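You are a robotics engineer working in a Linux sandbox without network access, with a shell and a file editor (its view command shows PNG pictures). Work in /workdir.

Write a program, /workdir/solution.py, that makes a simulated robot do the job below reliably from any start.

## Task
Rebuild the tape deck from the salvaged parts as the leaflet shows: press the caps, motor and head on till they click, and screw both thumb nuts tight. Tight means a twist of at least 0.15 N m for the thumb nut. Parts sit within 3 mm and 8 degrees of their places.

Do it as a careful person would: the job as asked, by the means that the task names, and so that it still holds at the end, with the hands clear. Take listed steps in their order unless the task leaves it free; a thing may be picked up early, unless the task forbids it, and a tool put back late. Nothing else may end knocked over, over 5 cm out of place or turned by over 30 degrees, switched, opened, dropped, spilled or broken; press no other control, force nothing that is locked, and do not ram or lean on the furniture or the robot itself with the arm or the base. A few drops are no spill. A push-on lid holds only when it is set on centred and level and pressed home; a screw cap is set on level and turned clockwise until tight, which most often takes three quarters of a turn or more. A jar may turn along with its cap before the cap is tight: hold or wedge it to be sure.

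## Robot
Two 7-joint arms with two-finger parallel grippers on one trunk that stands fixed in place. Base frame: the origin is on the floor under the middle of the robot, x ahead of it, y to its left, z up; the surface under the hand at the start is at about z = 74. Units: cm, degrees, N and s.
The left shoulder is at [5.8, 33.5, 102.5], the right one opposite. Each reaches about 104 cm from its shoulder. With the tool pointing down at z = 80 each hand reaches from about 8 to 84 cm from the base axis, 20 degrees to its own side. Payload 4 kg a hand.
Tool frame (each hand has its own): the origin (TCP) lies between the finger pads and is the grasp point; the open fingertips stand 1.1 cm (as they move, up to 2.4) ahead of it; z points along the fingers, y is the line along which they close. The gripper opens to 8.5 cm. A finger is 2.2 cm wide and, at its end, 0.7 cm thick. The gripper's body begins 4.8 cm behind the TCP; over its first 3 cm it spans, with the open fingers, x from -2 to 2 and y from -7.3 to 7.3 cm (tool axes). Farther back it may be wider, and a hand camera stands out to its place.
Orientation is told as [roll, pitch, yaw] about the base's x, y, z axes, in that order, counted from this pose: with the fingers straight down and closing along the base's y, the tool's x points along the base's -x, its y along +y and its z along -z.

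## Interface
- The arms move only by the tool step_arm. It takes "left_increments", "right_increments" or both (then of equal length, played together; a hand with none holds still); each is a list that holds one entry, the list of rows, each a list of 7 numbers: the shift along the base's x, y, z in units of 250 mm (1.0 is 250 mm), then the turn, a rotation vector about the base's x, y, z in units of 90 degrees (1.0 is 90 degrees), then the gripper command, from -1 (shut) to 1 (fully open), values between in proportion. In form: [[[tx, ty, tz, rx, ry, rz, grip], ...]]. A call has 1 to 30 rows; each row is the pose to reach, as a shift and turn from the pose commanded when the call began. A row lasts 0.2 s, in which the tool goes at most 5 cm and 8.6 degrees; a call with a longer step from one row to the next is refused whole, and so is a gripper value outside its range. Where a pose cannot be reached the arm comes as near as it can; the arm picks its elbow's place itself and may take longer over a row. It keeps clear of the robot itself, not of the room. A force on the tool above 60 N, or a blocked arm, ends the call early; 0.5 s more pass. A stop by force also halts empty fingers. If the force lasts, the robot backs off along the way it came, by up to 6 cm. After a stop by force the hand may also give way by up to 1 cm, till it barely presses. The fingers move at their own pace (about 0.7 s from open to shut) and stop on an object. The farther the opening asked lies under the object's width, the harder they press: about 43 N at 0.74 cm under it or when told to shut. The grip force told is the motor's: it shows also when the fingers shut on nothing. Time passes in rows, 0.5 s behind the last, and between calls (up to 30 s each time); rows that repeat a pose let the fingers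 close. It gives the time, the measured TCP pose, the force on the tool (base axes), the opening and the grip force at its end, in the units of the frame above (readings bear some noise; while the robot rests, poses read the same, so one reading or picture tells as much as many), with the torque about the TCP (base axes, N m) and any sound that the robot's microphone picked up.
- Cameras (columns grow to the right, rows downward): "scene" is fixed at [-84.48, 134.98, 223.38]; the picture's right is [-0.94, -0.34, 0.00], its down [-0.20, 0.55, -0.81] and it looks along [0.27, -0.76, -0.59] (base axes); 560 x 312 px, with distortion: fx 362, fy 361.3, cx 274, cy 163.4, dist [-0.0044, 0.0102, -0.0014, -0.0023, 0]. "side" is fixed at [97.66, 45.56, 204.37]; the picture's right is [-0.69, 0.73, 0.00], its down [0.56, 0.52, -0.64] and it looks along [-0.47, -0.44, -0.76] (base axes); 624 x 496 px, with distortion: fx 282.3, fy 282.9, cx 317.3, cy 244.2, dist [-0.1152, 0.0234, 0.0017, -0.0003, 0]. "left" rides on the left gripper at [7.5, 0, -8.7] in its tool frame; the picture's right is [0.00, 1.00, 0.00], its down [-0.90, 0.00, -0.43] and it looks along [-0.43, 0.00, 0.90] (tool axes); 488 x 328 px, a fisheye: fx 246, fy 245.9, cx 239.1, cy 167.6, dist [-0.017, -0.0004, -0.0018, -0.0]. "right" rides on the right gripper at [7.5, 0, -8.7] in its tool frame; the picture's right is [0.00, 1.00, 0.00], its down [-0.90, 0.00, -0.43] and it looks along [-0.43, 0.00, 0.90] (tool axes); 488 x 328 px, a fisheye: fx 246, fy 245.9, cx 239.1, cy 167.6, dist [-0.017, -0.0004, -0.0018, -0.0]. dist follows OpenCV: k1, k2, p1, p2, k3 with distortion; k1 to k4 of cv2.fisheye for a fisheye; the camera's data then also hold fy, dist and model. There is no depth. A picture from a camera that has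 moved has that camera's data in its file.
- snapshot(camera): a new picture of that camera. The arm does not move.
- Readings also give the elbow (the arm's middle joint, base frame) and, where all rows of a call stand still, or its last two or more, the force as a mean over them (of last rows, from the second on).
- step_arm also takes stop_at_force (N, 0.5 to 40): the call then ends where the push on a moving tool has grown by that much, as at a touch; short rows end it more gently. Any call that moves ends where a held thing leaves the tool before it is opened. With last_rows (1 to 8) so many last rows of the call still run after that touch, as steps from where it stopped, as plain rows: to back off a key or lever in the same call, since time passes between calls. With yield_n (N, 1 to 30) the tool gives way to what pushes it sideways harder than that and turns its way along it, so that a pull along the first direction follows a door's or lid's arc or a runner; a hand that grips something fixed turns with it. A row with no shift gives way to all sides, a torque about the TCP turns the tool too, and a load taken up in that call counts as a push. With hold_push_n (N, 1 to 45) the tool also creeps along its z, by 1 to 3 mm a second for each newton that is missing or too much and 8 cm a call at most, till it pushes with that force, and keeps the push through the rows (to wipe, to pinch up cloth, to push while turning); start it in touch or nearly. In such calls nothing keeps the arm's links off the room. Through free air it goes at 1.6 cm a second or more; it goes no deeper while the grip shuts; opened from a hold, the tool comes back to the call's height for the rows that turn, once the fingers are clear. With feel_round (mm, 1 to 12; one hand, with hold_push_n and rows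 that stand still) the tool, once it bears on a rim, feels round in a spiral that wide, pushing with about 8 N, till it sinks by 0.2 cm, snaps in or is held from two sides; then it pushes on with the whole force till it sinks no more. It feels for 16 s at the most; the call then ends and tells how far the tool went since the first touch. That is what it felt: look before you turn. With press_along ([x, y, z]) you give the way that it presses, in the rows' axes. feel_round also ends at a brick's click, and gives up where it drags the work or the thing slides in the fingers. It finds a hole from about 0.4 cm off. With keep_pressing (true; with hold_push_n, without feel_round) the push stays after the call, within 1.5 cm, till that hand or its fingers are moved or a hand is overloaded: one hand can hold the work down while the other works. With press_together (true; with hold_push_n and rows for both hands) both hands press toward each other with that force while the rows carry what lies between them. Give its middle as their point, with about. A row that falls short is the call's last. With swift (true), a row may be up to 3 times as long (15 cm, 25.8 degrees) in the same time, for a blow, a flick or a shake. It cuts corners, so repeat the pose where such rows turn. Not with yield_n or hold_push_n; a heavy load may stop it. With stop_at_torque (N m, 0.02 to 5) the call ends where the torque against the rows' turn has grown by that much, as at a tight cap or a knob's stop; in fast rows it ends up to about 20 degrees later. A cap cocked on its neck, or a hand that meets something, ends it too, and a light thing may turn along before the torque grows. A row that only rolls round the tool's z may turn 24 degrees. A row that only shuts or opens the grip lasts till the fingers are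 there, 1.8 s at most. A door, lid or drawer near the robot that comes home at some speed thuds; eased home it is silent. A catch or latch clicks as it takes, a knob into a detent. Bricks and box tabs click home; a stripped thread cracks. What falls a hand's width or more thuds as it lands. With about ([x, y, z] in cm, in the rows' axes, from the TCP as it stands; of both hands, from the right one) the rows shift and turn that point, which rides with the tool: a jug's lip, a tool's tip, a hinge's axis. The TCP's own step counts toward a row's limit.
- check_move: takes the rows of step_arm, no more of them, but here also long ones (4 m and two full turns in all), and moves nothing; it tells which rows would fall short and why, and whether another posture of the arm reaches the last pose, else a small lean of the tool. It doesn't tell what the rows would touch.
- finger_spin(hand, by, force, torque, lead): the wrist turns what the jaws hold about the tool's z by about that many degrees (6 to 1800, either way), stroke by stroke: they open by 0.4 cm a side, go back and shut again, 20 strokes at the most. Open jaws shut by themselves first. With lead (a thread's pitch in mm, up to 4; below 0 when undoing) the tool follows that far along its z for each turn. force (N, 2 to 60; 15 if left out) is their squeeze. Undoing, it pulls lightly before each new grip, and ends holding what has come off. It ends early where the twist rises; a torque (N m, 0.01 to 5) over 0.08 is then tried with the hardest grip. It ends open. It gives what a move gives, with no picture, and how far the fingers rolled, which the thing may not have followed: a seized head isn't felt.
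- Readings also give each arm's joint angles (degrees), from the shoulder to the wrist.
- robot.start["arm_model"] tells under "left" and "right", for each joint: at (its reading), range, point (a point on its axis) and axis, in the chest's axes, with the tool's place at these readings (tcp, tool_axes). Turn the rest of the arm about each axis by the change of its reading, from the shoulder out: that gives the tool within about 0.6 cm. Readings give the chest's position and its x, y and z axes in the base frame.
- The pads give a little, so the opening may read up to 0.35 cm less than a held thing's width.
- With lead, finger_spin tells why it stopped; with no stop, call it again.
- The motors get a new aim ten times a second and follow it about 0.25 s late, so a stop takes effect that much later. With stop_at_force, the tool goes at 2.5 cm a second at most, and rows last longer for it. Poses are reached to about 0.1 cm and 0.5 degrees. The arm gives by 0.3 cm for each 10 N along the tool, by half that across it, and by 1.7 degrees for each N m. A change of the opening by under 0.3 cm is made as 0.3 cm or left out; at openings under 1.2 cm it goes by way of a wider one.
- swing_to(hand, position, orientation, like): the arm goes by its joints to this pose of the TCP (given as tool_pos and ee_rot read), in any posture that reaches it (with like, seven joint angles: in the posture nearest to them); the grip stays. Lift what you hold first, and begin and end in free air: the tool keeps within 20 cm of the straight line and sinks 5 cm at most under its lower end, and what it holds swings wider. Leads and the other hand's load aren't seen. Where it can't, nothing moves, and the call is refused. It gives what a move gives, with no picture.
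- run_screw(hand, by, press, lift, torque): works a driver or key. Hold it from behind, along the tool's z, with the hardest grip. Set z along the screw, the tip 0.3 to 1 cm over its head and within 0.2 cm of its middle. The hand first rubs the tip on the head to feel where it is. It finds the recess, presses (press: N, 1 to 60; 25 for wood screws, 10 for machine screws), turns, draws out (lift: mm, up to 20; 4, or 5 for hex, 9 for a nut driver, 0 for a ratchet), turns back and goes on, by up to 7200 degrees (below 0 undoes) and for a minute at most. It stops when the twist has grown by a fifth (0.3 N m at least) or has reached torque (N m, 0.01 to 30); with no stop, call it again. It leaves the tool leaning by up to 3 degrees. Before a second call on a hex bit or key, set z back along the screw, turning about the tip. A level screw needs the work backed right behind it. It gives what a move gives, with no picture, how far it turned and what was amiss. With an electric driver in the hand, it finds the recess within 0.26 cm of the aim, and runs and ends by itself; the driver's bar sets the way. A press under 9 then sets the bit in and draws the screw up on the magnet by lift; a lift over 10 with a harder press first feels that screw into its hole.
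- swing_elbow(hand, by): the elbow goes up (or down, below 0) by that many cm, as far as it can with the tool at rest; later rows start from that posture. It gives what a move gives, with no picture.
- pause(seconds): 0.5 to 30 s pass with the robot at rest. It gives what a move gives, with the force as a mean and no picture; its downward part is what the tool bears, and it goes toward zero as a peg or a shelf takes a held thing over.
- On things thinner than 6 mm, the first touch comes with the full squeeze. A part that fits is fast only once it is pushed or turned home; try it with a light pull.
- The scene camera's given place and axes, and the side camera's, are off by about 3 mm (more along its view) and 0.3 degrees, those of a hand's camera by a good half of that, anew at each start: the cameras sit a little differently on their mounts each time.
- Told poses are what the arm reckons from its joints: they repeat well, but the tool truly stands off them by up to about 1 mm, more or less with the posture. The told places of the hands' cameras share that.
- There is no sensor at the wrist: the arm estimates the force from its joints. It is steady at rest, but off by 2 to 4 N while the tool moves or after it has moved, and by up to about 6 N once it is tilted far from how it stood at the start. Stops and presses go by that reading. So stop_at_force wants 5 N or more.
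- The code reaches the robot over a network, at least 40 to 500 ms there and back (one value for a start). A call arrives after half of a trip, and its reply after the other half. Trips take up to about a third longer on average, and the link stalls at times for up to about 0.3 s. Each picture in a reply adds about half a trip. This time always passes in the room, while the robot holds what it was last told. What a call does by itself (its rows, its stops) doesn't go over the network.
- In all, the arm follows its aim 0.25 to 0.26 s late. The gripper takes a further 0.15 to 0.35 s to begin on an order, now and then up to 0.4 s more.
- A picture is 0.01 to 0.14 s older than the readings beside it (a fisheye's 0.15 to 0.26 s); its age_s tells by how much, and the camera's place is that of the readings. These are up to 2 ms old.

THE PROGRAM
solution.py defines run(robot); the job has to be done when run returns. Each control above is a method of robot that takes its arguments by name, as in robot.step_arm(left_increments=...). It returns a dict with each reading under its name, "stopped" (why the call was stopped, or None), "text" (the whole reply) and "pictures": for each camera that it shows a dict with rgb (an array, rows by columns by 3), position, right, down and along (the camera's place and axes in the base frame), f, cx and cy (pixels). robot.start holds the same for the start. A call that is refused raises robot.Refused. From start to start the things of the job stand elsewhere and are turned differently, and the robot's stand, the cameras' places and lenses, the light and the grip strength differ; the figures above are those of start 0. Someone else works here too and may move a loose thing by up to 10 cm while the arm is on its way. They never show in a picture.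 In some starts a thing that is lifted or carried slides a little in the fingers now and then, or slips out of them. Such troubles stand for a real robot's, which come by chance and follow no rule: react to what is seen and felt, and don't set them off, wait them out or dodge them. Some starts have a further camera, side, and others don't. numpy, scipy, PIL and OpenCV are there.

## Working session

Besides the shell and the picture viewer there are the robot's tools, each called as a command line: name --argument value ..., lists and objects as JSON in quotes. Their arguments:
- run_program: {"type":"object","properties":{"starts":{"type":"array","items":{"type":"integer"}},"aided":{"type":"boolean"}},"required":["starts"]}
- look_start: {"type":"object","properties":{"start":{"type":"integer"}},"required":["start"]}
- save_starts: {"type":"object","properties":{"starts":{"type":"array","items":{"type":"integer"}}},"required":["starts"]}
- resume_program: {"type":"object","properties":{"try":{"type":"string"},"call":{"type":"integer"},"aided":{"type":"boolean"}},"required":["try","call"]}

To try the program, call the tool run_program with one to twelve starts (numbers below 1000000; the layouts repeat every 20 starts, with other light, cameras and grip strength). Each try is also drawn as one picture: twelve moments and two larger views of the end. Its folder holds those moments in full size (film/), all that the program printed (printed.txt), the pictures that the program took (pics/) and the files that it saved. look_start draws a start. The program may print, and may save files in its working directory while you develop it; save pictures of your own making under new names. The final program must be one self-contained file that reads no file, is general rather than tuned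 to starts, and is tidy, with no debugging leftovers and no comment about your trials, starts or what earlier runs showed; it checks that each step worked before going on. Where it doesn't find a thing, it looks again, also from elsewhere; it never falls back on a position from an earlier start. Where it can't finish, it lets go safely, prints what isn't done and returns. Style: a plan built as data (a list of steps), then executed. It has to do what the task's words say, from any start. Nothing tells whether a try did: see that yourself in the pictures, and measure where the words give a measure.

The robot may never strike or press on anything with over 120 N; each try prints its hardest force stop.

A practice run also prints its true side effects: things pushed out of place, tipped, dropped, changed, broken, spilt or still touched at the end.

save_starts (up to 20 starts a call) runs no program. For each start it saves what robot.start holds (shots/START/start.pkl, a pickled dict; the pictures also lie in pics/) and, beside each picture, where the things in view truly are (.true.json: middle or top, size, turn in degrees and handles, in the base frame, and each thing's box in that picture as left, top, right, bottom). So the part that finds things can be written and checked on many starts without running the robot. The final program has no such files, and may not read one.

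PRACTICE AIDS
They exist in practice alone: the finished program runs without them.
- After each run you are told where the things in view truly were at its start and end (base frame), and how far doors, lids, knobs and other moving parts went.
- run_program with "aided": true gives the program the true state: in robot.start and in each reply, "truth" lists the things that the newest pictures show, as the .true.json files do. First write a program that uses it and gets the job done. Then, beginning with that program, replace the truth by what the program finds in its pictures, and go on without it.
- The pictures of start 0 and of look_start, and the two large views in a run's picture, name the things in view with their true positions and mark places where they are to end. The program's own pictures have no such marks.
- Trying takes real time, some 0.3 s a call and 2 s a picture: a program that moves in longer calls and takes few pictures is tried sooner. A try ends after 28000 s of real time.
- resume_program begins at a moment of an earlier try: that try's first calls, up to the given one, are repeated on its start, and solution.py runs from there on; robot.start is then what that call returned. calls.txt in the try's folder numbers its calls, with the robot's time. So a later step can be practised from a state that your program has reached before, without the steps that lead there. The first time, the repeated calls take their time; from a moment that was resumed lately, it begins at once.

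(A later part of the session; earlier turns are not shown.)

```bash
cd /workdir && cat src/p3_find.py src/p5_bench.py
```

```text
# ---------------------------------------------------------------- finding the parts

def edge_pull(view, solids_at, amounts, around):
    """How the edges in a view pull at a model that depends on some amounts: the normal equations."""
    fine, solids = 3, solids_at(amounts)
    window = view.window(np.concatenate([solid.corners() for solid in solids]), 6)
    picture, clear = view.rgb[window], view.clear[window][..., None]
    if clear.sum() < 30:
        return np.zeros((len(amounts), len(amounts) + 1))
    rays = cv2.resize(view.rays(window), None, fx=fine, fy=fine)
    backdrop = cast(view.eye, rays, around)
    labels = np.unique(cast(view.eye, rays, solids, backdrop).faces)

    def shares(amounts):
        faces = cast(view.eye, rays, solids_at(amounts), backdrop).faces
        return np.array([blur(cv2.resize((faces == label).astype(np.float32), picture.shape[1::-1],
                                         interpolation=cv2.INTER_AREA), .8) for label in labels])[..., None]

    share = shares(amounts)
    colours = np.array([blur(picture * weight, 2.5) / (blur(weight, 2.5)[..., None] + 1e-12)
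                        for weight in share ** 4 * clear + 1e-5 * share])
    error = picture - (share * colours).sum(0)
    slopes = [((shares(amounts + step) - shares(amounts - step)) * colours).sum(0) / 2
              for step in np.eye(len(amounts))]
    weight = clear / (20 + blur((error ** 2).sum(-1), 2))[..., None]
    return np.tensordot(slopes * weight, slopes + [error], ([1, 2, 3],) * 2)


def refine(views, kind, pose, freedoms, around=()):
    """Moves a part's model along the given freedoms till its edges lie on those of the pictures.

    A freedom is a (shift, turn) pair: a small step, with the turn about the part's middle.
    """
    def moved(amounts):
        shift, spin = np.tensordot(amounts, np.array(freedoms), 1)
        middle, rot = pose(UP * kind.length / 2), turn(spin, 1)
        return Pose(middle + shift + rot @ (pose.pos - middle), rot @ pose.rot)

    around = [solid for solid in around if solid.distance(pose.pos) < kind.radius + 5]
    amounts = np.zeros(len(freedoms))
    for _ in range(9):
        pull = sum(edge_pull(view, lambda amounts: placed(kind.solids, moved(amounts)), amounts, around)
                   for view in views)
        step = np.linalg.solve(pull[:, :-1] + .05 * np.eye(len(freedoms)), pull[:, -1])
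        amounts += np.clip(1.3 * step, -3, 3)
        if np.abs(step).max() < .08:
            break
    return moved(amounts)


def sliding(kind, pose):
    """The freedoms of a part that rests on a level surface."""
    still = np.zeros(3)
    freedoms = [(.04 * X, still), (.04 * Y, still)]
    if not kind.solids[0].round or abs(pose.rot[2, 2]) < .99:
        freedoms.append((still, UP * 2.5 / max(kind.solids[0].half[0], kind.length / 2)))
    return freedoms


# Each material's tone against the bench: mean and spread of (brightness, red, blue).
MATERIALS = {
    'black': ((-.78, .09, .08), (.40, .09, .09)), 'hole': ((-.80, .17, .00), (.45, .16, .28)),
    'white': ((.28, .15, .04), (.35, .05, .05)), 'cream': ((.30, .18, -.04), (.30, .05, .05)),
    'steel': ((.10, .15, .04), (.60, .07, .07)), 'brass': ((.10, .31, -.46), (.50, .10, .17)),
    'yellow': ((.15, .27, -.88), (.45, .09, .28)), 'red': ((-.80, 1.0, .03), (.40, .45, .12)),
    'green': ((-.26, -.48, -.33), (.35, .22, .16)), 'blue': ((-.42, -.10, .47), (.30, .17, .22)),
}


def material_fits(tone):
    """For each material, how well it fits each pixel, from 0 to 1."""
    return {name: np.exp(-(((tone - mean) / spread) ** 2).sum(-1) / 2) for name, (mean, spread) in MATERIALS.items()}


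def materials(solids):
    return {material for solid in solids for material in (solid.side, solid.end)} - {''}


@dataclass(eq=False)
class Part:
    kind: Kind
    pose: Pose
    seen_from: float = 99.          # distance of the look that placed it
    astray: bool = False            # it has fallen on to other things and lies anyhow

    @property
    def middle(self):
        return self.pose(UP * self.kind.length / 2)

    @property
    def lean(self):
        """Degrees by which its axis is off the upright."""
        return np.degrees(np.arccos(np.clip(self.pose.rot[2, 2], -1, 1)))

    @property
    def solids(self):
        return placed(self.kind.solids, self.pose)

    @property
    def grips(self):
        """Its usual grips and, unless it stands as it should, its flange."""
        radius, low, high = *profile(self.kind)[0], profile(self.kind)[1, 1]
        needs_flange = (self.astray or self.lean > 1) and 2 * radius > self.kind.grips[0][0] + .5
        return self.kind.grips + ((2 * radius, low, high),) * bool(needs_flange)


def profile(kind):
    """The corners (radius, height) of a part's section."""
    return np.array([(solid.half[1], solid.pose.pos[2] + end * solid.half[2])
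                     for solid in kind.solids if solid.side != 'hole' for end in (-1, 1)])


def resting(kind, spot, z, heading=0., lean=0.):
    """The pose of a part whose middle is over the spot, leaning toward the heading, on a level at z."""
    rot = turn(UP, heading) @ turn(Y, lean)
    sine, cosine = np.sin(np.radians(lean)), np.cos(np.radians(lean))
    origin = np.array([*spot[:2], 0.]) - rot[:, 2] * kind.length / 2
    origin[2] = z - (profile(kind) @ (-sine, cosine)).min()
    return Pose(origin, rot)


def leans(kind, fallen):
    """The angles off the upright at which a part may be found."""
    if not fallen:
        return [0., 90.] if kind.lies else [0.]
    widest = profile(kind)[profile(kind)[:, 0] == kind.radius][:, 1].max()
    radius, top = profile(kind)[-1]
    on_hub = 90 + np.degrees(np.arctan2(kind.radius - radius, top - widest))
    found = [0., 90.] if widest > 1 or kind.lies else [0.]
    found += [on_hub] if kind.radius - radius > .5 and top - widest > .9 else []
    return found + ([] if kind in (PINCH, GUIDE, MOTOR) else [180.])


class Evidence:
    """How well each material fits the pixels of a view round a spot."""

    def __init__(self, view, usable, centre, reach):
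        self.view, self.centre = view, centre
        box = block(2 * reach, 2 * reach, -1.5, 2.5).at(Pose(centre))
        self.window = view.window(box.corners(), 2)
        self.scale = view.camera.focal[0] / np.linalg.norm(centre - view.eye)
        self.slack = int(1.5 * self.scale) + 2
        self.rays, self.usable = view.rays(self.window), usable[self.window]
        self.bare = view.bare[self.window]
        self.fits = material_fits(view.tone[self.window])

    def layers(self, part):
        """The part's picture as (mask, score of each pixel) for each face."""
        solids = part.solids
        faces = cast(self.view.eye, self.rays, solids).faces
        for label in np.unique(faces[faces > 0]):
            solid, axis = solids[(label - 1) // 3], (label - 1) % 3
            material = solid.end if axis == 2 else solid.side
            faces_up = abs(solid.pose.rot[2, axis]) > .7 if axis == 2 or not solid.round else False
            mirrors_bench = material in ('steel', 'brass') and not faces_up
            score = np.where(self.bare, -.15 if mirrors_bench else -1., .15 + self.fits[material])
            yield faces == label, score * self.usable

    def best_shift(self, part):
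        """Slides the part over the picture; gives (score in square cm, the part at its best place)."""
        layers = list(self.layers(part))
        if not layers:
            return 0., part
        rows, columns = np.nonzero(np.any([mask for mask, _ in layers], axis=0))
        top, bottom, left, right, pad = rows.min(), rows.max() + 1, columns.min(), columns.max() + 1, self.slack
        total = sum(cv2.matchTemplate(np.pad(score, pad)[top:bottom + 2 * pad, left:right + 2 * pad].astype(np.float32),
                                      mask[top:bottom, left:right].astype(np.float32), cv2.TM_CCORR)
                    for mask, score in layers)
        row, column = peak(total)
        u, v = self.view.pixels(part.middle)
        size = np.array(self.view.rgb.shape[:2]) - 1
        pixels = np.clip(np.round([(v, u), (v + row - pad, u + column - pad)]), 0, size).astype(int)
        before, after = self.view.on_level(tuple(pixels.T), part.middle[2])
        return total[row, column] / self.scale ** 2, Part(part.kind, part.pose.shifted(after - before))

    def judge(self, part):
        """The share of the part that is in view, its mean score and how bare its surroundings are."""
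        layers = list(self.layers(part))
        if not layers:
            return 0., 0., 0.
        mask = np.any([mask for mask, _ in layers], axis=0)
        ring = grow(mask, 6) & ~grow(mask, 3) & self.usable
        shown = max((mask & self.usable).sum(), 1)
        return (shown / mask.sum(), sum(score[mask].sum() for mask, score in layers) / shown,
                self.bare[ring].mean() if ring.any() else 0.)


def identify(view, usable, centre, level, kinds, fallen):
    """The part that explains a blob best, or None."""
    evidence = Evidence(view, usable, centre, 4.6)
    guesses = [Part(kind, resting(kind, centre, level, heading, lean))
               for kind in kinds for lean in leans(kind, kind in fallen)
               for heading in (range(0, 360, 20) if lean % 180 else (0, 30, 60) if kind is HEAD else (0,))]
    ranked = sorted(map(evidence.best_shift, guesses), key=lambda pair: -pair[0])
    ranked = [evidence.best_shift(part) for _, part in ranked[:4]]
    part = max(ranked, key=lambda pair: pair[0])[1]
    shown, fit, alone = evidence.judge(part)
    part.seen_from = np.linalg.norm(part.middle - view.eye) / max(shown, .1) ** 2
    return part if shown > .55 and fit > .3 and alone > .5 else None


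def crossing(eyes, points, weights):
    """The point nearest to the lines of sight from some eyes through some points."""
    ways = [(point - eye) / np.linalg.norm(point - eye) for eye, point in zip(eyes, points)]
    across = [weight * (np.eye(3) - np.outer(way, way)) for way, weight in zip(ways, weights)]
    return np.linalg.solve(sum(across), sum(part @ eye for part, eye in zip(across, eyes)))


def locate(sights, kind, places, around):
    """A part that lies anyhow at one of the places, from several (view, usable pixels), or None."""
    votes = 0
    for view, usable in sights:
        fits = material_fits(view.tone)
        likely = np.where(view.bare, -.2, np.max([fits[name] for name in materials(kind.solids) - {'hole'}], 0))
        votes += view.sample(blur(likely * usable, 7 * kind.radius), places)
    centre = places[peak(votes)]
    evidence = [Evidence(view, usable, centre, kind.radius + 2.5) for view, usable in sights]

    def settled(part):
        scores, shifted = zip(*(each.best_shift(part) for each in evidence))
        middle = crossing([view.eye for view, _ in sights], [each.middle for each in shifted],
                          np.maximum(scores, .01))
        return sum(scores), Part(kind, part.pose.shifted(middle - part.middle), 30, True)

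    guesses = [Part(kind, resting(kind, centre, 0, heading, lean)) for lean in range(0, 181, 18)
               for heading in (range(0, 360, 24) if lean % 180 else (0, 30, 60) if kind is HEAD else (0,))]
    guesses = [Part(kind, guess.pose.shifted(centre - guess.middle)) for guess in guesses]
    for keep in (8, 1):
        guesses = [part for _, part in sorted(map(settled, guesses), key=lambda pair: -pair[0])[:keep]]
    part, still = guesses[0], np.zeros(3)
    freedoms = [(.04 * axis, still) for axis in (X, Y, UP)] + [(still, 2 * UP), (still, 2 * part.pose.rot[:, 1])]
    part.pose = refine([view for view, _ in sights], kind, part.pose, freedoms, around)
    shown, fit, _ = np.transpose([each.judge(part) for each in evidence])
    return part if shown.sum() > .6 and shown @ fit > .2 * shown.sum() else None


def find_rectangle(score, step, half, rim, yaws):
    """Where a rectangle lies that scores 1 inside and -1 round about: (fit up to 1, cell, yaw)."""
    reach = np.hypot(*half) + rim
    cells, best = lattice(reach, reach, step), (-1., None, None)
    for yaw in yaws:
        out = (np.abs(cells @ turn(UP, yaw))[..., :2] - half).max(-1)
        inside, around = out < 0, (out > step) & (out < rim)
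        shape = (inside / inside.sum() - around / around.sum()) / 2
        fits = cv2.filter2D(score.astype(np.float32), -1, shape.astype(np.float32), borderType=cv2.BORDER_CONSTANT)
        if fits.max() > best[0]:
            best = (fits.max(), peak(fits), yaw)
    return best


def find_brace(view, usable, level):
    """The cross brace in one view, with its underside at this level, or None."""
    step = .3
    points = lattice(36, 36, step) + (*view.tool.pos[:2], level + BRACE.length)
    score = view.sample(np.where(view.bare, -1., 1.) * usable, points)
    fit, cell, yaw = find_rectangle(score, step, BRACE.solids[0].half[:2], 1.3, range(0, 180, 2))
    pose = Pose(points[cell] - BRACE.length * UP, turn(UP, yaw))
    return Part(BRACE, pose, np.linalg.norm(pose.pos - view.eye) / fit) if fit > .6 else None


class BenchMap:
    """A map from above of where the bare bench has been seen, and of what stands tall on it."""
    STEP = .25
    CORNER = np.array([5., -95.])
    SHAPE = (480, 720)

    def __init__(self):
        cells = np.indices(self.SHAPE).transpose(1, 2, 0)
        self.points = np.dstack([cells * self.STEP + self.CORNER, np.zeros(self.SHAPE)])
        self.bare = np.zeros(self.SHAPE, bool)
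        self.room = self.inland = np.full(self.SHAPE, 99.)

    def at(self, layer, points):
        cells = np.round((np.asarray(points)[..., :2] - self.CORNER) / self.STEP).astype(int)
        cells = np.clip(cells, 0, np.array(self.SHAPE) - 1)
        return layer[cells[..., 0], cells[..., 1]]

    def spread(self, mask):
        """Distance of each cell from the mask."""
        return cv2.distanceTransform((~mask).astype(np.uint8), cv2.DIST_L2, 5) * self.STEP

    def add(self, view, level):
        self.bare |= view.sample(shrink(view.bare, 1), self.points + level * UP) > .9

    def settle(self, known=()):
        """Works out the bench's extent and the distance to tall things other than the known ones."""
        _, labels, stats, _ = cv2.connectedComponentsWithStats(grow(shrink(self.bare, 2), 2).astype(np.uint8))
        bare = labels == 1 + np.argmax(stats[1:, cv2.CC_STAT_AREA])
        surface = self.spread(self.spread(bare) > 4.5) > 4.4
        extent = np.zeros(self.SHAPE, np.uint8)
        cv2.fillConvexPoly(extent, cv2.convexHull(cv2.findNonZero(bare.astype(np.uint8))), 1)
        for solid in known:
            surface |= solid.distance(self.points + solid.pose.pos[2] * UP) < 2.5
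        tall = (extent > 0) & ~surface
        tall = self.spread(self.spread(~tall) > 2) <= 2
        for _ in range(10):                         # gives the corners back
            tall |= grow(tall, 1) & ~self.bare
        self.room = self.spread(tall)
        self.inland = self.spread(~surface | tall)


def find_deck(bench_map, views, level):
    """The chassis's pose: a gap in the bare bench of its board's size, with the plate's marks in it."""
    score = np.where(bench_map.bare, -1., 1.)[::2, ::2]
    for _ in range(3):
        _, cell, yaw = find_rectangle(score, 2 * bench_map.STEP, BOARD.half[:2], 3, range(0, 180, 4))
        guess = Pose(bench_map.points[::2, ::2][cell] + (level + PLATE_HEIGHT) * UP, turn(UP, yaw))
        likeness, deck = max((match_plate(view, guess) for view in views), key=lambda pair: pair[0])
        if likeness > .35:
            return deck
        score[BOARD.at(guess).distance(bench_map.points[::2, ::2] + (level + .5) * UP) < 0] = -1
    return None


# ---------------------------------------------------------------- what is where

class Bench:
    """The bench's map, the chassis with what has been fitted, and the loose parts."""
    TALL = 27.          # nothing is taken to stand higher above the bench
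    RANGE = 67.         # parts are sought this far round the chassis
    LOW = 10.2          # a hand this high clears the chassis and all parts
    RAKE = .4           # the leaflet, behind the chassis, leans back by at least this much

    def __init__(self):
        self.level = 74.
        self.map = BenchMap()
        self.deck = None
        self.fixed = []                     # solids of the chassis and its fitted parts
        self.cradle = []
        self.parts = []
        self.wanted = [step.kind for step in PLAN]
        self.fallen = []                    # kinds that may lie any way up
        self.lost = {}                      # where a part of each kind was last missed

    def of_kind(self, kind):
        return [part for part in self.parts if part.kind is kind]

    def solids(self, but=None):
        loose = [solid for part in self.parts if part is not but for solid in part.solids]
        return [solid for solid in self.fixed + self.cradle + loose if solid.side != 'hole']

    def gaps(self, tools, shape, solids):
        """For each tool pose, how far a shape that rides on it keeps from everything, up to 1 cm."""
        points = np.array([tool(shape) for tool in tools])
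        height = points[..., 2] - self.level
        room = self.map.at(self.map.room, points)
        if self.deck and room.min() < 2:
            raked = self.map.at(self.map.room, points - self.RAKE * height[..., None] * self.deck.rot[:, 0])
            room = np.maximum(room, raked * (np.abs(self.deck.inverse()(points)[..., 1]) < 33))
        gaps = np.minimum(np.minimum(height, np.maximum(room, height - self.TALL) - 1), 1.)
        low = height < self.LOW
        if low.any():
            points, nearest = points[low], gaps[low]
            least, most = points.min(0), points.max(0)
            for solid in solids:
                reach = np.abs(solid.pose.rot) @ solid.half + 1
                if (solid.pose.pos + reach > least).all() and (solid.pose.pos - reach < most).all():
                    near = points[:, 2] < solid.pose.pos[2] + reach[2]
                    nearest[near] = np.minimum(nearest[near], solid.distance(points[near]))
            gaps[low] = nearest
        return gaps.min(-1)

    def lifted(self, tool, shape):
        """The pose, raised till the shape is above all low things."""
        return tool.shifted(UP * max(self.level + self.LOW - tool(shape)[:, 2].min(), 0))

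    def free_spots(self, part):
        """Places on the bare bench, each with the room that the part would have there."""
        spots = (lattice(30, 50, 2.5) + (*self.deck.pos[:2], self.level)).reshape(-1, 3)
        room = np.min([solid.distance(spots + .7 * UP) for solid in self.solids(but=part)]
                      + [self.map.at(self.map.inland, spots) - 2], axis=0)
        room -= np.hypot(*part.kind.solids[0].half[:2]) if part.kind is BRACE else part.kind.radius
        return spots[room > 2], room[room > 2]

    def open_ground(self, view):
        """The pixels of a view that look down on the bench, past the chassis and all tall things."""
        every = np.s_[:, :]
        usable = view.clear & (view.rays()[..., 2] < -.45) & ~grow(view.outline(self.fixed), 2)
        for height in np.arange(4, min(self.TALL, view.eye[2] - self.level), 4):
            usable &= self.map.at(self.map.room, view.on_level(every, self.level + height)) > 0
        ground = view.on_level(every, self.level)
        return (usable & (self.map.at(self.map.inland, ground) > .3)
                & (np.linalg.norm(ground - self.deck.pos, axis=-1) < self.RANGE))

    def discount(self, view, earlier, kind):
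        """Counts as bare what is in order in a view of the chassis; gives the pixels that could tell a part."""
        fits, known = material_fits(view.tone), self.solids()
        sought = np.max([fits[name] for name in materials(kind.solids) - {'hole'}], axis=0)
        covered, expected = np.zeros_like(view.clear), np.zeros_like(sought)
        for name in materials(known):
            mask = grow(view.outline([solid for solid in known if name in (solid.side, solid.end)]), 2)
            covered, expected = covered | mask, np.maximum(expected, fits[name] * mask)
        view.bare = view.bare | np.where(covered, expected > sought + .2, view.same_as(earlier, self.deck.pos[2]))
        return view.clear & (view.bare | ~covered | (sought > 3 * expected + .1))

    def observe(self, view, afresh=None):
        """Brings the list of loose parts up to date with a view."""
        usable, trusted = self.open_ground(view), []
        for part in list(self.parts):
            mask = view.outline(part.solids)
            shown = (mask & usable).sum() / max(mask.sum(), 1)
            distance = np.linalg.norm(part.middle - view.eye) / max(shown, .1) ** 2
            if shown > .4 and view.bare[mask & usable].mean() > .7:
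                self.parts.remove(part)
                self.lost[part.kind.name] = part.middle
            elif part.astray or part is not afresh and distance > min(.8 * part.seen_from, 50):
                trusted.append(part)
        if BRACE in self.wanted and not any(part.kind is BRACE for part in trusted):
            self.find_brace(view, usable)
        known = [solid for part in trusted + self.of_kind(BRACE) if part in self.parts for solid in part.solids]
        self.explain_blobs(view, usable & ~grow(view.outline(known + self.cradle), 3))

    def find_brace(self, view, usable):
        """Looks for the brace on its cradle and, if it shows elsewhere, on the bench."""
        brace = find_brace(view, usable, self.level + CRADLE_HEIGHT)
        if brace and (not self.cradle or apart(brace.middle, self.cradle[-1].pose.pos) < 2):
            self.cradle = placed(CRADLE, brace.pose)
        elif brace and any(brace.solids[0].distance(rest.pose.pos + UP) > 1 for rest in self.cradle):
            brace = find_brace(view, usable, self.level)
        if brace:
            self.parts = [part for part in self.parts if part.kind is not BRACE
                          and brace.solids[0].distance(part.middle) > 1.5] + [brace]

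    def explain_blobs(self, view, usable):
        kinds = [kind for kind in KINDS if kind in self.wanted and kind is not BRACE]
        stuff = shrink(grow(usable & ~view.bare, 1), 1)
        for _ in range(30):
            depth = cv2.distanceTransform((stuff & usable).astype(np.uint8), cv2.DIST_L2, 3)
            pixel = peak(blur(depth, 1))
            centre = view.on_level(pixel, self.level + 1)
            radius = depth[pixel] * np.linalg.norm(centre - view.eye) / view.camera.focal[0]
            if depth[pixel] < 2.5:
                break
            stuff &= cv2.circle(np.ones_like(depth), (int(pixel[1]), int(pixel[0])), int(1.5 * depth[pixel]), 0, -1) > 0
            if radius < .4:
                continue
            part = identify(view, usable, centre, self.level, kinds, self.fallen)
            if part:
                usable = usable & ~grow(view.outline(part.solids), 3)
            else:
                thing = Kind('thing', (disc(radius, 0, 2.4),), (), 2.4)
                part = Part(thing, Pose(np.array([*centre[:2], self.level])))
            same = [old for old in self.parts if old.kind is not BRACE
                    and apart(old.middle, part.middle) < .8 * (old.kind.radius + part.kind.radius)]
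            if part.kind.grips or not any(old.kind.grips for old in same):
                self.parts = [old for old in self.parts if old not in same] + [part]
```

```bash
cd /workdir && cat src/p4_arm.py src/p6_plan.py
```

```text
# ---------------------------------------------------------------- the arms

DOWN = np.diag([-1., 1., -1.])
WIDE = 8.5


class Setback(Exception):
    """Something did not work; the step is tried afresh."""


class Stuck(Exception):
    """The job cannot go on."""


def attitude(yaw, tilt=0.):
    """The tool's axes; a positive tilt lays the hand back with its camera uppermost."""
    return turn(UP, yaw) @ turn(Y, tilt) @ DOWN


def backed(tool, by):
    return tool.shifted(-tool.rot[:, 2] * by)


def rotation(start, end):
    """The rotation vector, in degrees, from one set of axes to another."""
    return Rotation.from_matrix(end @ start.T).as_rotvec(degrees=True)


def angle(start, end):
    return np.degrees(np.arccos(np.clip(((start * end).sum() - 1) / 2, -1, 1)))


def line(start, end, stride=3.):
    """Evenly spaced poses after `start` up to `end`."""
    shift, spin = end.pos - start.pos, rotation(start.rot, end.rot)
    count = int(np.ceil(max(np.linalg.norm(shift) / stride, np.linalg.norm(spin) / 6, 1)))
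    return [Pose(start.pos + shift * share, turn(spin, share) @ start.rot)
            for share in np.arange(1, count + 1) / count]


class Chain:
    """An arm's joints: where they put the tool, and which angles a pose or a path needs."""

    def __init__(self, model, chest):
        self.zero, self.limits = np.array(model['at']), np.array(model['range'], float)
        self.limits[3, 0] = 12                      # a straighter elbow moves badly
        self.points, self.axes = chest(model['point']), np.array(model['axis']) @ chest.rot.T
        self.axes /= np.linalg.norm(self.axes, axis=1)[:, None]
        self.tool = chest @ Pose(np.array(model['tcp']), np.array(model['tool_axes']).T)
        self.hand = np.linalg.norm(self.tool.pos - self.points[5])

    def forward(self, angles):
        """The tool's pose, and a point and the axis of each joint."""
        link, points, axes = Pose(np.zeros(3)), [], []
        for point, axis, change in zip(self.points, self.axes, angles - self.zero):
            points.append(link(point))
            axes.append(link.rot @ axis)
            rot = turn(axis, change)
            link = link @ Pose(point - rot @ point, rot)
        return link @ self.tool, np.array(points), np.array(axes)

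    def wrist(self, tool):
        """The wrist's place relative to the shoulder."""
        return backed(tool, self.hand).pos - self.points[1]

    def slack(self, angles):
        return min((angles - self.limits[:, 0]).min(), (self.limits[:, 1] - angles).min())

    def is_sound(self, angles):
        """Whether a posture keeps off the joints' limits and off a straight wrist, which moves badly."""
        return angles is not None and self.slack(angles) > 4 and abs(angles[5]) > 17

    def solve(self, angles, goal, free=np.ones(7)):
        for _ in range(25):
            tool, points, axes = self.forward(angles)
            error = np.r_[goal.pos - tool.pos, 30 * np.radians(rotation(tool.rot, goal.rot))]
            if np.linalg.norm(error) < .15:
                return angles
            slopes = np.c_[np.cross(axes, tool.pos - points), 30 * axes].T * free
            change = np.degrees(slopes.T @ np.linalg.solve(slopes @ slopes.T + np.eye(6), error))
            angles = angles + change / max(1, np.abs(change).max() / 25)
        return None

    def posture(self, goal):
        """The angles that reach a pose with the elbow straight up, or None."""
        wrist = self.wrist(goal)
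        if not 25 < np.linalg.norm(wrist) < 73.5:
            return None
        angles = np.array([bearing(wrist) * self.axes[0, 2], 35, 0, 75, 0, 70, 0])
        tool, _, axes = self.forward(angles)
        angles[6] = np.degrees(np.arctan2(np.cross(tool.rot[:, 1], goal.rot[:, 1]) @ axes[6],
                                          tool.rot[:, 1] @ goal.rot[:, 1]))
        angles = self.solve(angles, goal, free=np.arange(7) != 2)
        return wrap(angles) if angles is not None and self.is_sound(wrap(angles)) else None

    def trace(self, angles, path):
        """The postures that the arm takes along a path of rows, or None where it would fall short."""
        postures = [angles]
        for pose in path:
            angles = self.solve(angles, pose)
            if not self.is_sound(angles) or np.abs(angles - postures[-1]).max() > 25:
                return None
            postures.append(angles)
        return postures


class Arm:
    """One hand's controls and readings, in the frame that both hands share."""

    def __init__(self, robot, name):
        self.robot, self.name, self.side = robot, name, 1 if name == 'left' else -1
        self.reply = start = robot.start
        chest = Pose(np.array(start['chest position']), np.array(start['chest axes']).T)
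        self.chain = Chain(start['arm_model'][name], chest)
        self.camera = Camera(start['pictures'][name])
        self.offset = np.zeros(3)           # from this arm's readings to the shared frame
        self.asked = WIDE
        self.load = None                    # the part in the jaws, with its pose in the tool frame
        self.dropped = None                 # a part that has left the jaws, where it was last held
        self.parked = self.clicked = False

    def reading(self, what):
        return np.array(self.reply[f'{self.name}_{what}'], float)

    @property
    def tool(self):
        rot = Rotation.from_euler('xyz', self.reading('ee_rot'), degrees=True).as_matrix() @ DOWN
        return Pose(self.reading('tool_pos') + self.offset, rot)

    @property
    def angles(self):
        return self.reading('joint angles')

    @property
    def opening(self):
        return float(self.reading('width'))

    def effort(self, rot):
        """A small cost for calling on this hand with these axes."""
        return .3 if self.parked else angle(self.tool.rot, rot) / 500

    def view(self, picture):
        return View(self.camera, picture, self.offset, self.tool, self.opening)

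    def look(self):
        return self.view(self.robot.snapshot(camera=self.name)['pictures'][self.name])

    def command(self, control, **arguments):
        """Calls a control; gives why it stopped, if it did."""
        try:
            self.reply = getattr(self.robot, control)(**arguments)
        except self.robot.Refused as refusal:
            raise Setback(f'a move was refused ({refusal})') from None
        self.clicked |= any(sound in str(self.reply.get('heard')) for sound in ('snap', 'click'))
        if self.load and self.opening < .5:
            self.dropped, self.load = Part(self.load.kind, self.tool @ self.load.pose), None
            raise Setback('it slipped out of the fingers')
        return self.reply['stopped'] or ''

    def follow(self, path, **options):
        """Plays poses as rows; gives whether a touch that was asked for ended them."""
        base = self.tool
        while path:
            poses, path = path[:26], path[26:]
            rows = [[*(pose.pos - base.pos) / 25, *rotation(base.rot, pose.rot) / 90, 2 * self.asked / WIDE - 1]
                    for pose in poses]
            stopped = self.command('step_arm', **{f'{self.name}_increments': [np.array(rows).tolist()]}, **options)
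            if stopped and options and 'left the tool' not in stopped:
                return True
            if stopped:
                raise Setback(stopped)
            base = poses[-1]
        return False

    def go(self, goal, stride=3., within=.3):
        """Goes straight to a pose, and takes out what error is left beyond `within`."""
        for _ in range(4):
            self.follow(line(self.tool, goal, stride) + [goal])
            error = np.r_[(self.tool.pos - goal.pos) * (1, 1, .5), angle(self.tool.rot, goal.rot) / 8]
            if np.linalg.norm(error) < within:
                return
        if np.linalg.norm(error) > .5:
            raise Setback('the arm fell short')

    def feel(self, goal, force, stride=.2):
        """Goes slowly toward a pose; gives whether something stopped the hand on the way."""
        return self.follow(line(self.tool, goal, stride) + [goal], stop_at_force=force)

    def push(self, force, aside=0., rows=8, **options):
        self.follow([self.tool.shifted(aside)] * rows, hold_push_n=force, **options)

    def grip(self, opening):
        if abs(opening - self.asked) > .05:
            self.asked = float(np.clip(opening, 0, WIDE))
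            self.follow([self.tool] * 2)

    def swing(self, goal, angles):
        stopped = self.command(
            'swing_to', hand=self.name, position=(goal.pos - self.offset).tolist(), like=angles.tolist(),
            orientation=Rotation.from_matrix(goal.rot @ DOWN).as_euler('xyz', degrees=True).tolist())
        if stopped:
            raise Setback(stopped)


# ---------------------------------------------------------------- planning a move of a part

class Grasp(NamedTuple):
    arm: Arm
    tool: Pose
    tilt: float
    held: Pose              # the part in the tool frame
    width: float
    opening: float

    @property
    def stand_off(self):
        """From where the hand looks at the part before it goes in."""
        return backed(self.tool, 6)

    @property
    def upright(self):
        """The hand's tilt at which the part would stand upright."""
        return np.degrees(np.arctan2(self.held.rot[0, 2], -self.held.rot[2, 2]))


class Hop(NamedTuple):
    """A part's way from where it lies to its seat or, if not final, to a better place on the bench."""
    grasp: Grasp
    route: list
    put: Pose
    final: bool


RELEASE = .9            # how much wider than a part the jaws open to let go of it


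def cheapest_first(options, surcharge):
    """Yields (cost, option) by rising cost; the surcharge, None to refuse, is worked out on demand."""
    heap = [(cost, number, False, option) for number, (cost, option) in enumerate(options)]
    heapify(heap)
    while heap:
        cost, number, priced, option = heappop(heap)
        if priced:
            yield cost, option
        elif (extra := surcharge(option)) is not None:
            heappush(heap, (cost + extra, number, True, option))


def strain(arm, tool):
    """The cost of an arm's posture at a pose; None if out of reach or near the trunk or the other arm."""
    wrist = backed(tool, arm.chain.hand).pos
    keeps_off = min(arm.side * tool.pos[1], arm.side * wrist[1]) > -25 and wrist[0] > 16
    angles = arm.chain.posture(tool) if keeps_off else None
    if angles is None:
        return None
    ease = min(arm.chain.slack(angles), 2 * (abs(angles[5]) - 17))
    return max(0, 30 - ease) / 30 + max(0, 10 - arm.side * tool.pos[1]) / 60


def load_skin(kind, held):
    return held(np.concatenate([solid.skin(.6) for solid in kind.solids]))


class Planner:
    TILTS = (-35, 68)       # the hand's tilts between which it clears the bench

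    def __init__(self, arms, bench):
        self.arms, self.bench = arms, bench
        self.failed = []                    # grasps that led to a setback
        self.margin = 0.                    # by which the hand is to clear things

    def mistrust(self, arm, part, rot):
        return 1.5 * sum(grasp.arm is arm and angle(grasp.tool.rot, rot) < 40
                         and apart(grasp.tool(grasp.held.pos), part.pose.pos) < 2 for grasp in self.failed)

    def arrival(self, grasp):
        """Where the hand ends its swing before it comes down to a grasp."""
        return self.bench.lifted(grasp.stand_off, hand_skin(0, WIDE)).shifted(UP / 2)

    def tightness(self, tool, openings, solids):
        """The cost of the hand's nearness to things on its way in to a pose, or None if it would touch."""
        shape = hand_skin(*openings)
        if self.bench.gaps([tool], shape, solids)[0] < self.margin:
            return None
        pins = tool.inverse()([solid.pose(UP * solid.half[2]) for solid in solids if solid.half[0] < .7])
        if any(solid.distance(pins).min() < .6 for solid in finger_solids(openings[1])[4:] + BODY + [WRIST]):
            return None
        gap = self.bench.gaps([backed(tool, by) for by in (.6, 2.5, 5)], shape, solids).min()
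        return 2 * max(0, .7 - gap) if gap > self.margin + .09 else None

    @staticmethod
    def holds(part, rot):
        """Yields (cost, width, tool pose) for the ways in which the pads can cover enough of a part."""
        def tool(middle, width, slide, over):
            return Pose(middle + rot @ (slide, 0, over - fingertip(width)), rot)

        axis, slides = part.pose.rot[:, 2] @ rot, (0, -.35, .35, -.7, .7)
        if abs(axis[1]) > .9:                       # end to end
            for over, slide in product((.8, .55, .3), slides):
                yield 1.5 + 1.5 * abs(slide) - over, part.kind.length, tool(part.middle, part.kind.length, slide, over)
            return
        for width, low, high in part.grips if abs(axis[1]) < .3 else ():
            stretch = np.linspace(low - high, high - low, 21)[:, None] / 2 * axis
            deepest = (high - low) / 2 - .25 if axis[2] < -.99 and not part.astray else 1.
            for over, slide in product(deepest - .25 * np.arange(6), slides):
                covered = (high - low) * np.mean((np.abs(stretch[:, 0] - slide) < 1) & (stretch[:, 2] < over - .1))
                if covered > .42:
                    yield (1.5 * abs(slide) + max(0, 1.5 - covered) + (deepest - over) / 5, width,
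                           tool(part.pose(UP * (low + high) / 2), width, slide, over))

    def grasps(self, part, arms, tilts, yaw_step):
        """Yields (cost, grasp), the best for each attitude of each hand."""
        others, heading, best = self.bench.solids(but=part), bearing(part.pose.rot[:, 1]) - 90, {}

        def tightness(grasp):
            flanges = [solid for solid in part.solids
                       if solid.half[1] > grasp.width / 2 + .1 and grasp.width != part.kind.length]
            return self.tightness(grasp.tool, (grasp.width, grasp.opening), others + flanges)

        def surcharge(way):
            arm, yaw, tilt = way
            options = [(cost + (1.5 - spare) / 2, Grasp(arm, tool, tilt, tool.inverse() @ part.pose, width, width + spare))
                       for cost, width, tool in self.holds(part, attitude(yaw, tilt)) for spare in (1.5, .9)]
            if options and strain(arm, options[0][1].tool) is not None:
                for cost, grasp in islice(cheapest_first(options, tightness), 1):
                    best[way], strains = grasp, (strain(arm, grasp.tool), strain(arm, self.arrival(grasp)))
                    return None if None in strains else cost + strains[0]
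            return None

        ways = [(abs(tilt) / 45 + arm.effort(attitude(yaw, tilt)) + self.mistrust(arm, part, attitude(yaw, tilt)),
                 (arm, yaw, tilt)) for arm, yaw, tilt in product(arms, heading + np.arange(0, 360, yaw_step), tilts)]
        return ((cost, best[way]) for cost, way in cheapest_first(ways, surcharge))

    def puts(self, part, grasp, options):
        """Yields (cost, tool pose) for those of the options where the hand can let go."""
        others, openings = self.bench.solids(but=part), (grasp.width, grasp.width + RELEASE)

        def surcharge(tool):
            cost = strain(grasp.arm, tool)
            if cost is None or strain(grasp.arm, self.bench.lifted(backed(tool, 4), hand_skin(*openings))) is None:
                return None
            tightness = self.tightness(tool, openings, others)
            return None if tightness is None else cost + tightness

        return cheapest_first([(cost + angle(grasp.tool.rot, tool.rot) / 250, tool) for cost, tool in options],
                              surcharge)

    def route(self, part, grasp, put, hover):
        """The lowest clear way up, across and down to a pose that hovers over the put, or None."""
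        shape, above = np.r_[hand_skin(grasp.width), load_skin(part.kind, grasp.held)], put.shifted(UP * hover)
        others, chain = self.bench.solids(but=part), grasp.arm.chain
        needed = min(.9, *self.bench.gaps([end.shifted(12 * UP) for end in (grasp.tool, above)], shape, others)) - .05
        for height in max(grasp.tool.pos[2] + 2, above.pos[2]) + np.array([0, 1.5, 3, 5, 7, 10]):
            start, end = (tool.shifted(UP * (height - tool.pos[2])) for tool in (grasp.tool, above))
            if self.bench.gaps([start] + line(start, end, 1.), shape, others).min() > needed:
                stops = [self.arrival(grasp), grasp.stand_off, grasp.tool, start, end, put, backed(put, 4)]
                path = [pose for a, b in zip(stops, stops[1:]) for pose in line(a, b)]
                return [start, end] if chain.trace(chain.posture(stops[0]), path) else None
        return None

    def best_hop(self, part, grasps, options, step=None, useful=lambda pose: True):
        """The cheapest way to carry a part to one of the options: to a step's seat, or else to the bench."""
        best, lowest = None, np.inf
        hover = step.entry + .6 if step else 1.
        for cost, grasp in islice(grasps, 40):
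            if cost > lowest - .5:
                break
            for more, put in islice(self.puts(part, grasp, options(grasp)), 20):
                if cost + more > lowest:
                    break
                route = self.route(part, grasp, put, hover)
                if route and useful(put @ grasp.held):
                    best, lowest = Hop(grasp, route, put, step is not None), cost + more
            if best and not step:
                break
        return best

    def seat_poses(self, step):
        return [self.bench.deck @ Pose(np.array(step.seat, float), turn(UP, spin))
                for spin in range(90, 450, step.kind.symmetry)]

    def seaters(self, step):
        """The arms that reach a step's seat."""
        over = self.seat_poses(step)[0].pos + UP * (step.entry + 5)
        return [arm for arm in self.arms if strain(arm, Pose(over, attitude(arm.side * 90))) is not None]

    def places(self, part, step, room_wanted):
        """Free spots on the bench, well apart, as (cost, spot); those near the part and its seat are cheap."""
        seat, seaters, places = self.seat_poses(step)[0].pos, self.seaters(step), []
        for spot, room in zip(*self.bench.free_spots(part)):
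            reaching = [arm for arm in self.arms if arm.side * spot[1] > -18
                        and 33 < np.linalg.norm(arm.chain.wrist(Pose(spot + 6 * UP, DOWN))) < 68]
            if reaching and self.bench.map.at(self.bench.map.room, spot) > 9:
                handy = any(arm in seaters for arm in reaching)
                places.append((apart(spot, part.middle) / 30 + apart(spot, seat) / 60
                               + max(0, room_wanted - room) / 4 + 2 * (not handy), spot))
        chosen = []
        for cost, spot in sorted(places, key=lambda place: place[0]):
            if len(chosen) < 30 and all(apart(spot, other) > 4.5 for _, other in chosen):
                chosen.append((cost, spot))
        return chosen

    @staticmethod
    def put_downs(part, grasp, tilt, places, yaw_step):
        """(cost, tool pose) for each way to set a held part down at these places with this tilt."""
        load, middle, found = load_skin(part.kind, grasp.held), grasp.held(UP * part.kind.length / 2), []
        for yaw in bearing(grasp.tool.rot[:, 1]) - 90 + np.arange(0, 360, yaw_step):
            rot = attitude(yaw, tilt)
            lowest = min((load @ rot[2]).min(), (hand_skin(grasp.width) @ rot[2]).min() - .2)
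            drop = (load @ rot[2]).min() - lowest
            offset = -rot @ middle * (1, 1, 0) - lowest * UP
            found += [(cost + 3 * drop, Pose(spot + offset, rot)) for cost, spot in places if drop < 1]
        return found

    def final_hop(self, part, step):
        def options(grasp):
            return [(0, seat @ grasp.held.inverse()) for seat in self.seat_poses(step)]

        return self.best_hop(part, self.grasps(part, self.seaters(step), [0], part.kind.symmetry), options, step)

    def righting_hop(self, part, step):
        """A move that stands a part up, or turns it half way if it is upside down."""
        places = self.places(part, step, 5)

        def options(grasp):
            tilt = np.clip(grasp.upright, *self.TILTS)
            lean = abs(grasp.upright - tilt)
            if lean > max(8, part.lean - 85):
                return []
            return [(cost + lean / 15, put) for cost, put in self.put_downs(part, grasp, tilt, places, 20)]

        grasps = self.grasps(part, self.arms, (-30, 60, -25, 65, -35, 55), 180 if part.lean < 179 else part.kind.symmetry)
        return self.best_hop(part, grasps, options)

    def advance(self, part, step):
        return self.final_hop(part, step) if part.lean < 1 else self.righting_hop(part, step)

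    def shifting_hop(self, part, step):
        """A move that takes a part, as it lies, to a place from where it can go on."""
        places, lying, here = self.places(part, step, 5 if part.lean < 1 else 10), part.lean % 180 > 1, part.pose

        def useful(pose):
            part.pose = pose
            onward = self.advance(part, step)
            part.pose = here
            return onward is not None

        def options(grasp):
            return self.put_downs(part, grasp, grasp.tilt, places, 60 if lying else 30)

        grasps = self.grasps(part, self.arms, (0, 15, 30, 45, -15, -30), 90 if lying else part.kind.symmetry)
        return self.best_hop(part, grasps, options, useful=useful)

    def rescue_hop(self, part, step):
        """A move that takes a part off what it has fallen on, and stands it up if that is easy."""
        places = self.places(part, step, 8)

        def options(grasp):
            tilt = grasp.upright if self.TILTS[0] < grasp.upright < self.TILTS[1] else grasp.tilt
            return self.put_downs(part, grasp, tilt, places, 30)

        grasps = self.grasps(part, self.arms, (0, 15, -15, 30, -30, 45), max(15, part.kind.symmetry))
        return self.best_hop(part, grasps, options)

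    def next_hop(self, part, step):
        for self.margin in (.16, 0.):
            for way in (self.rescue_hop,) if part.astray else (self.advance, self.shifting_hop):
                if hop := way(part, step):
                    return hop
        return None
```

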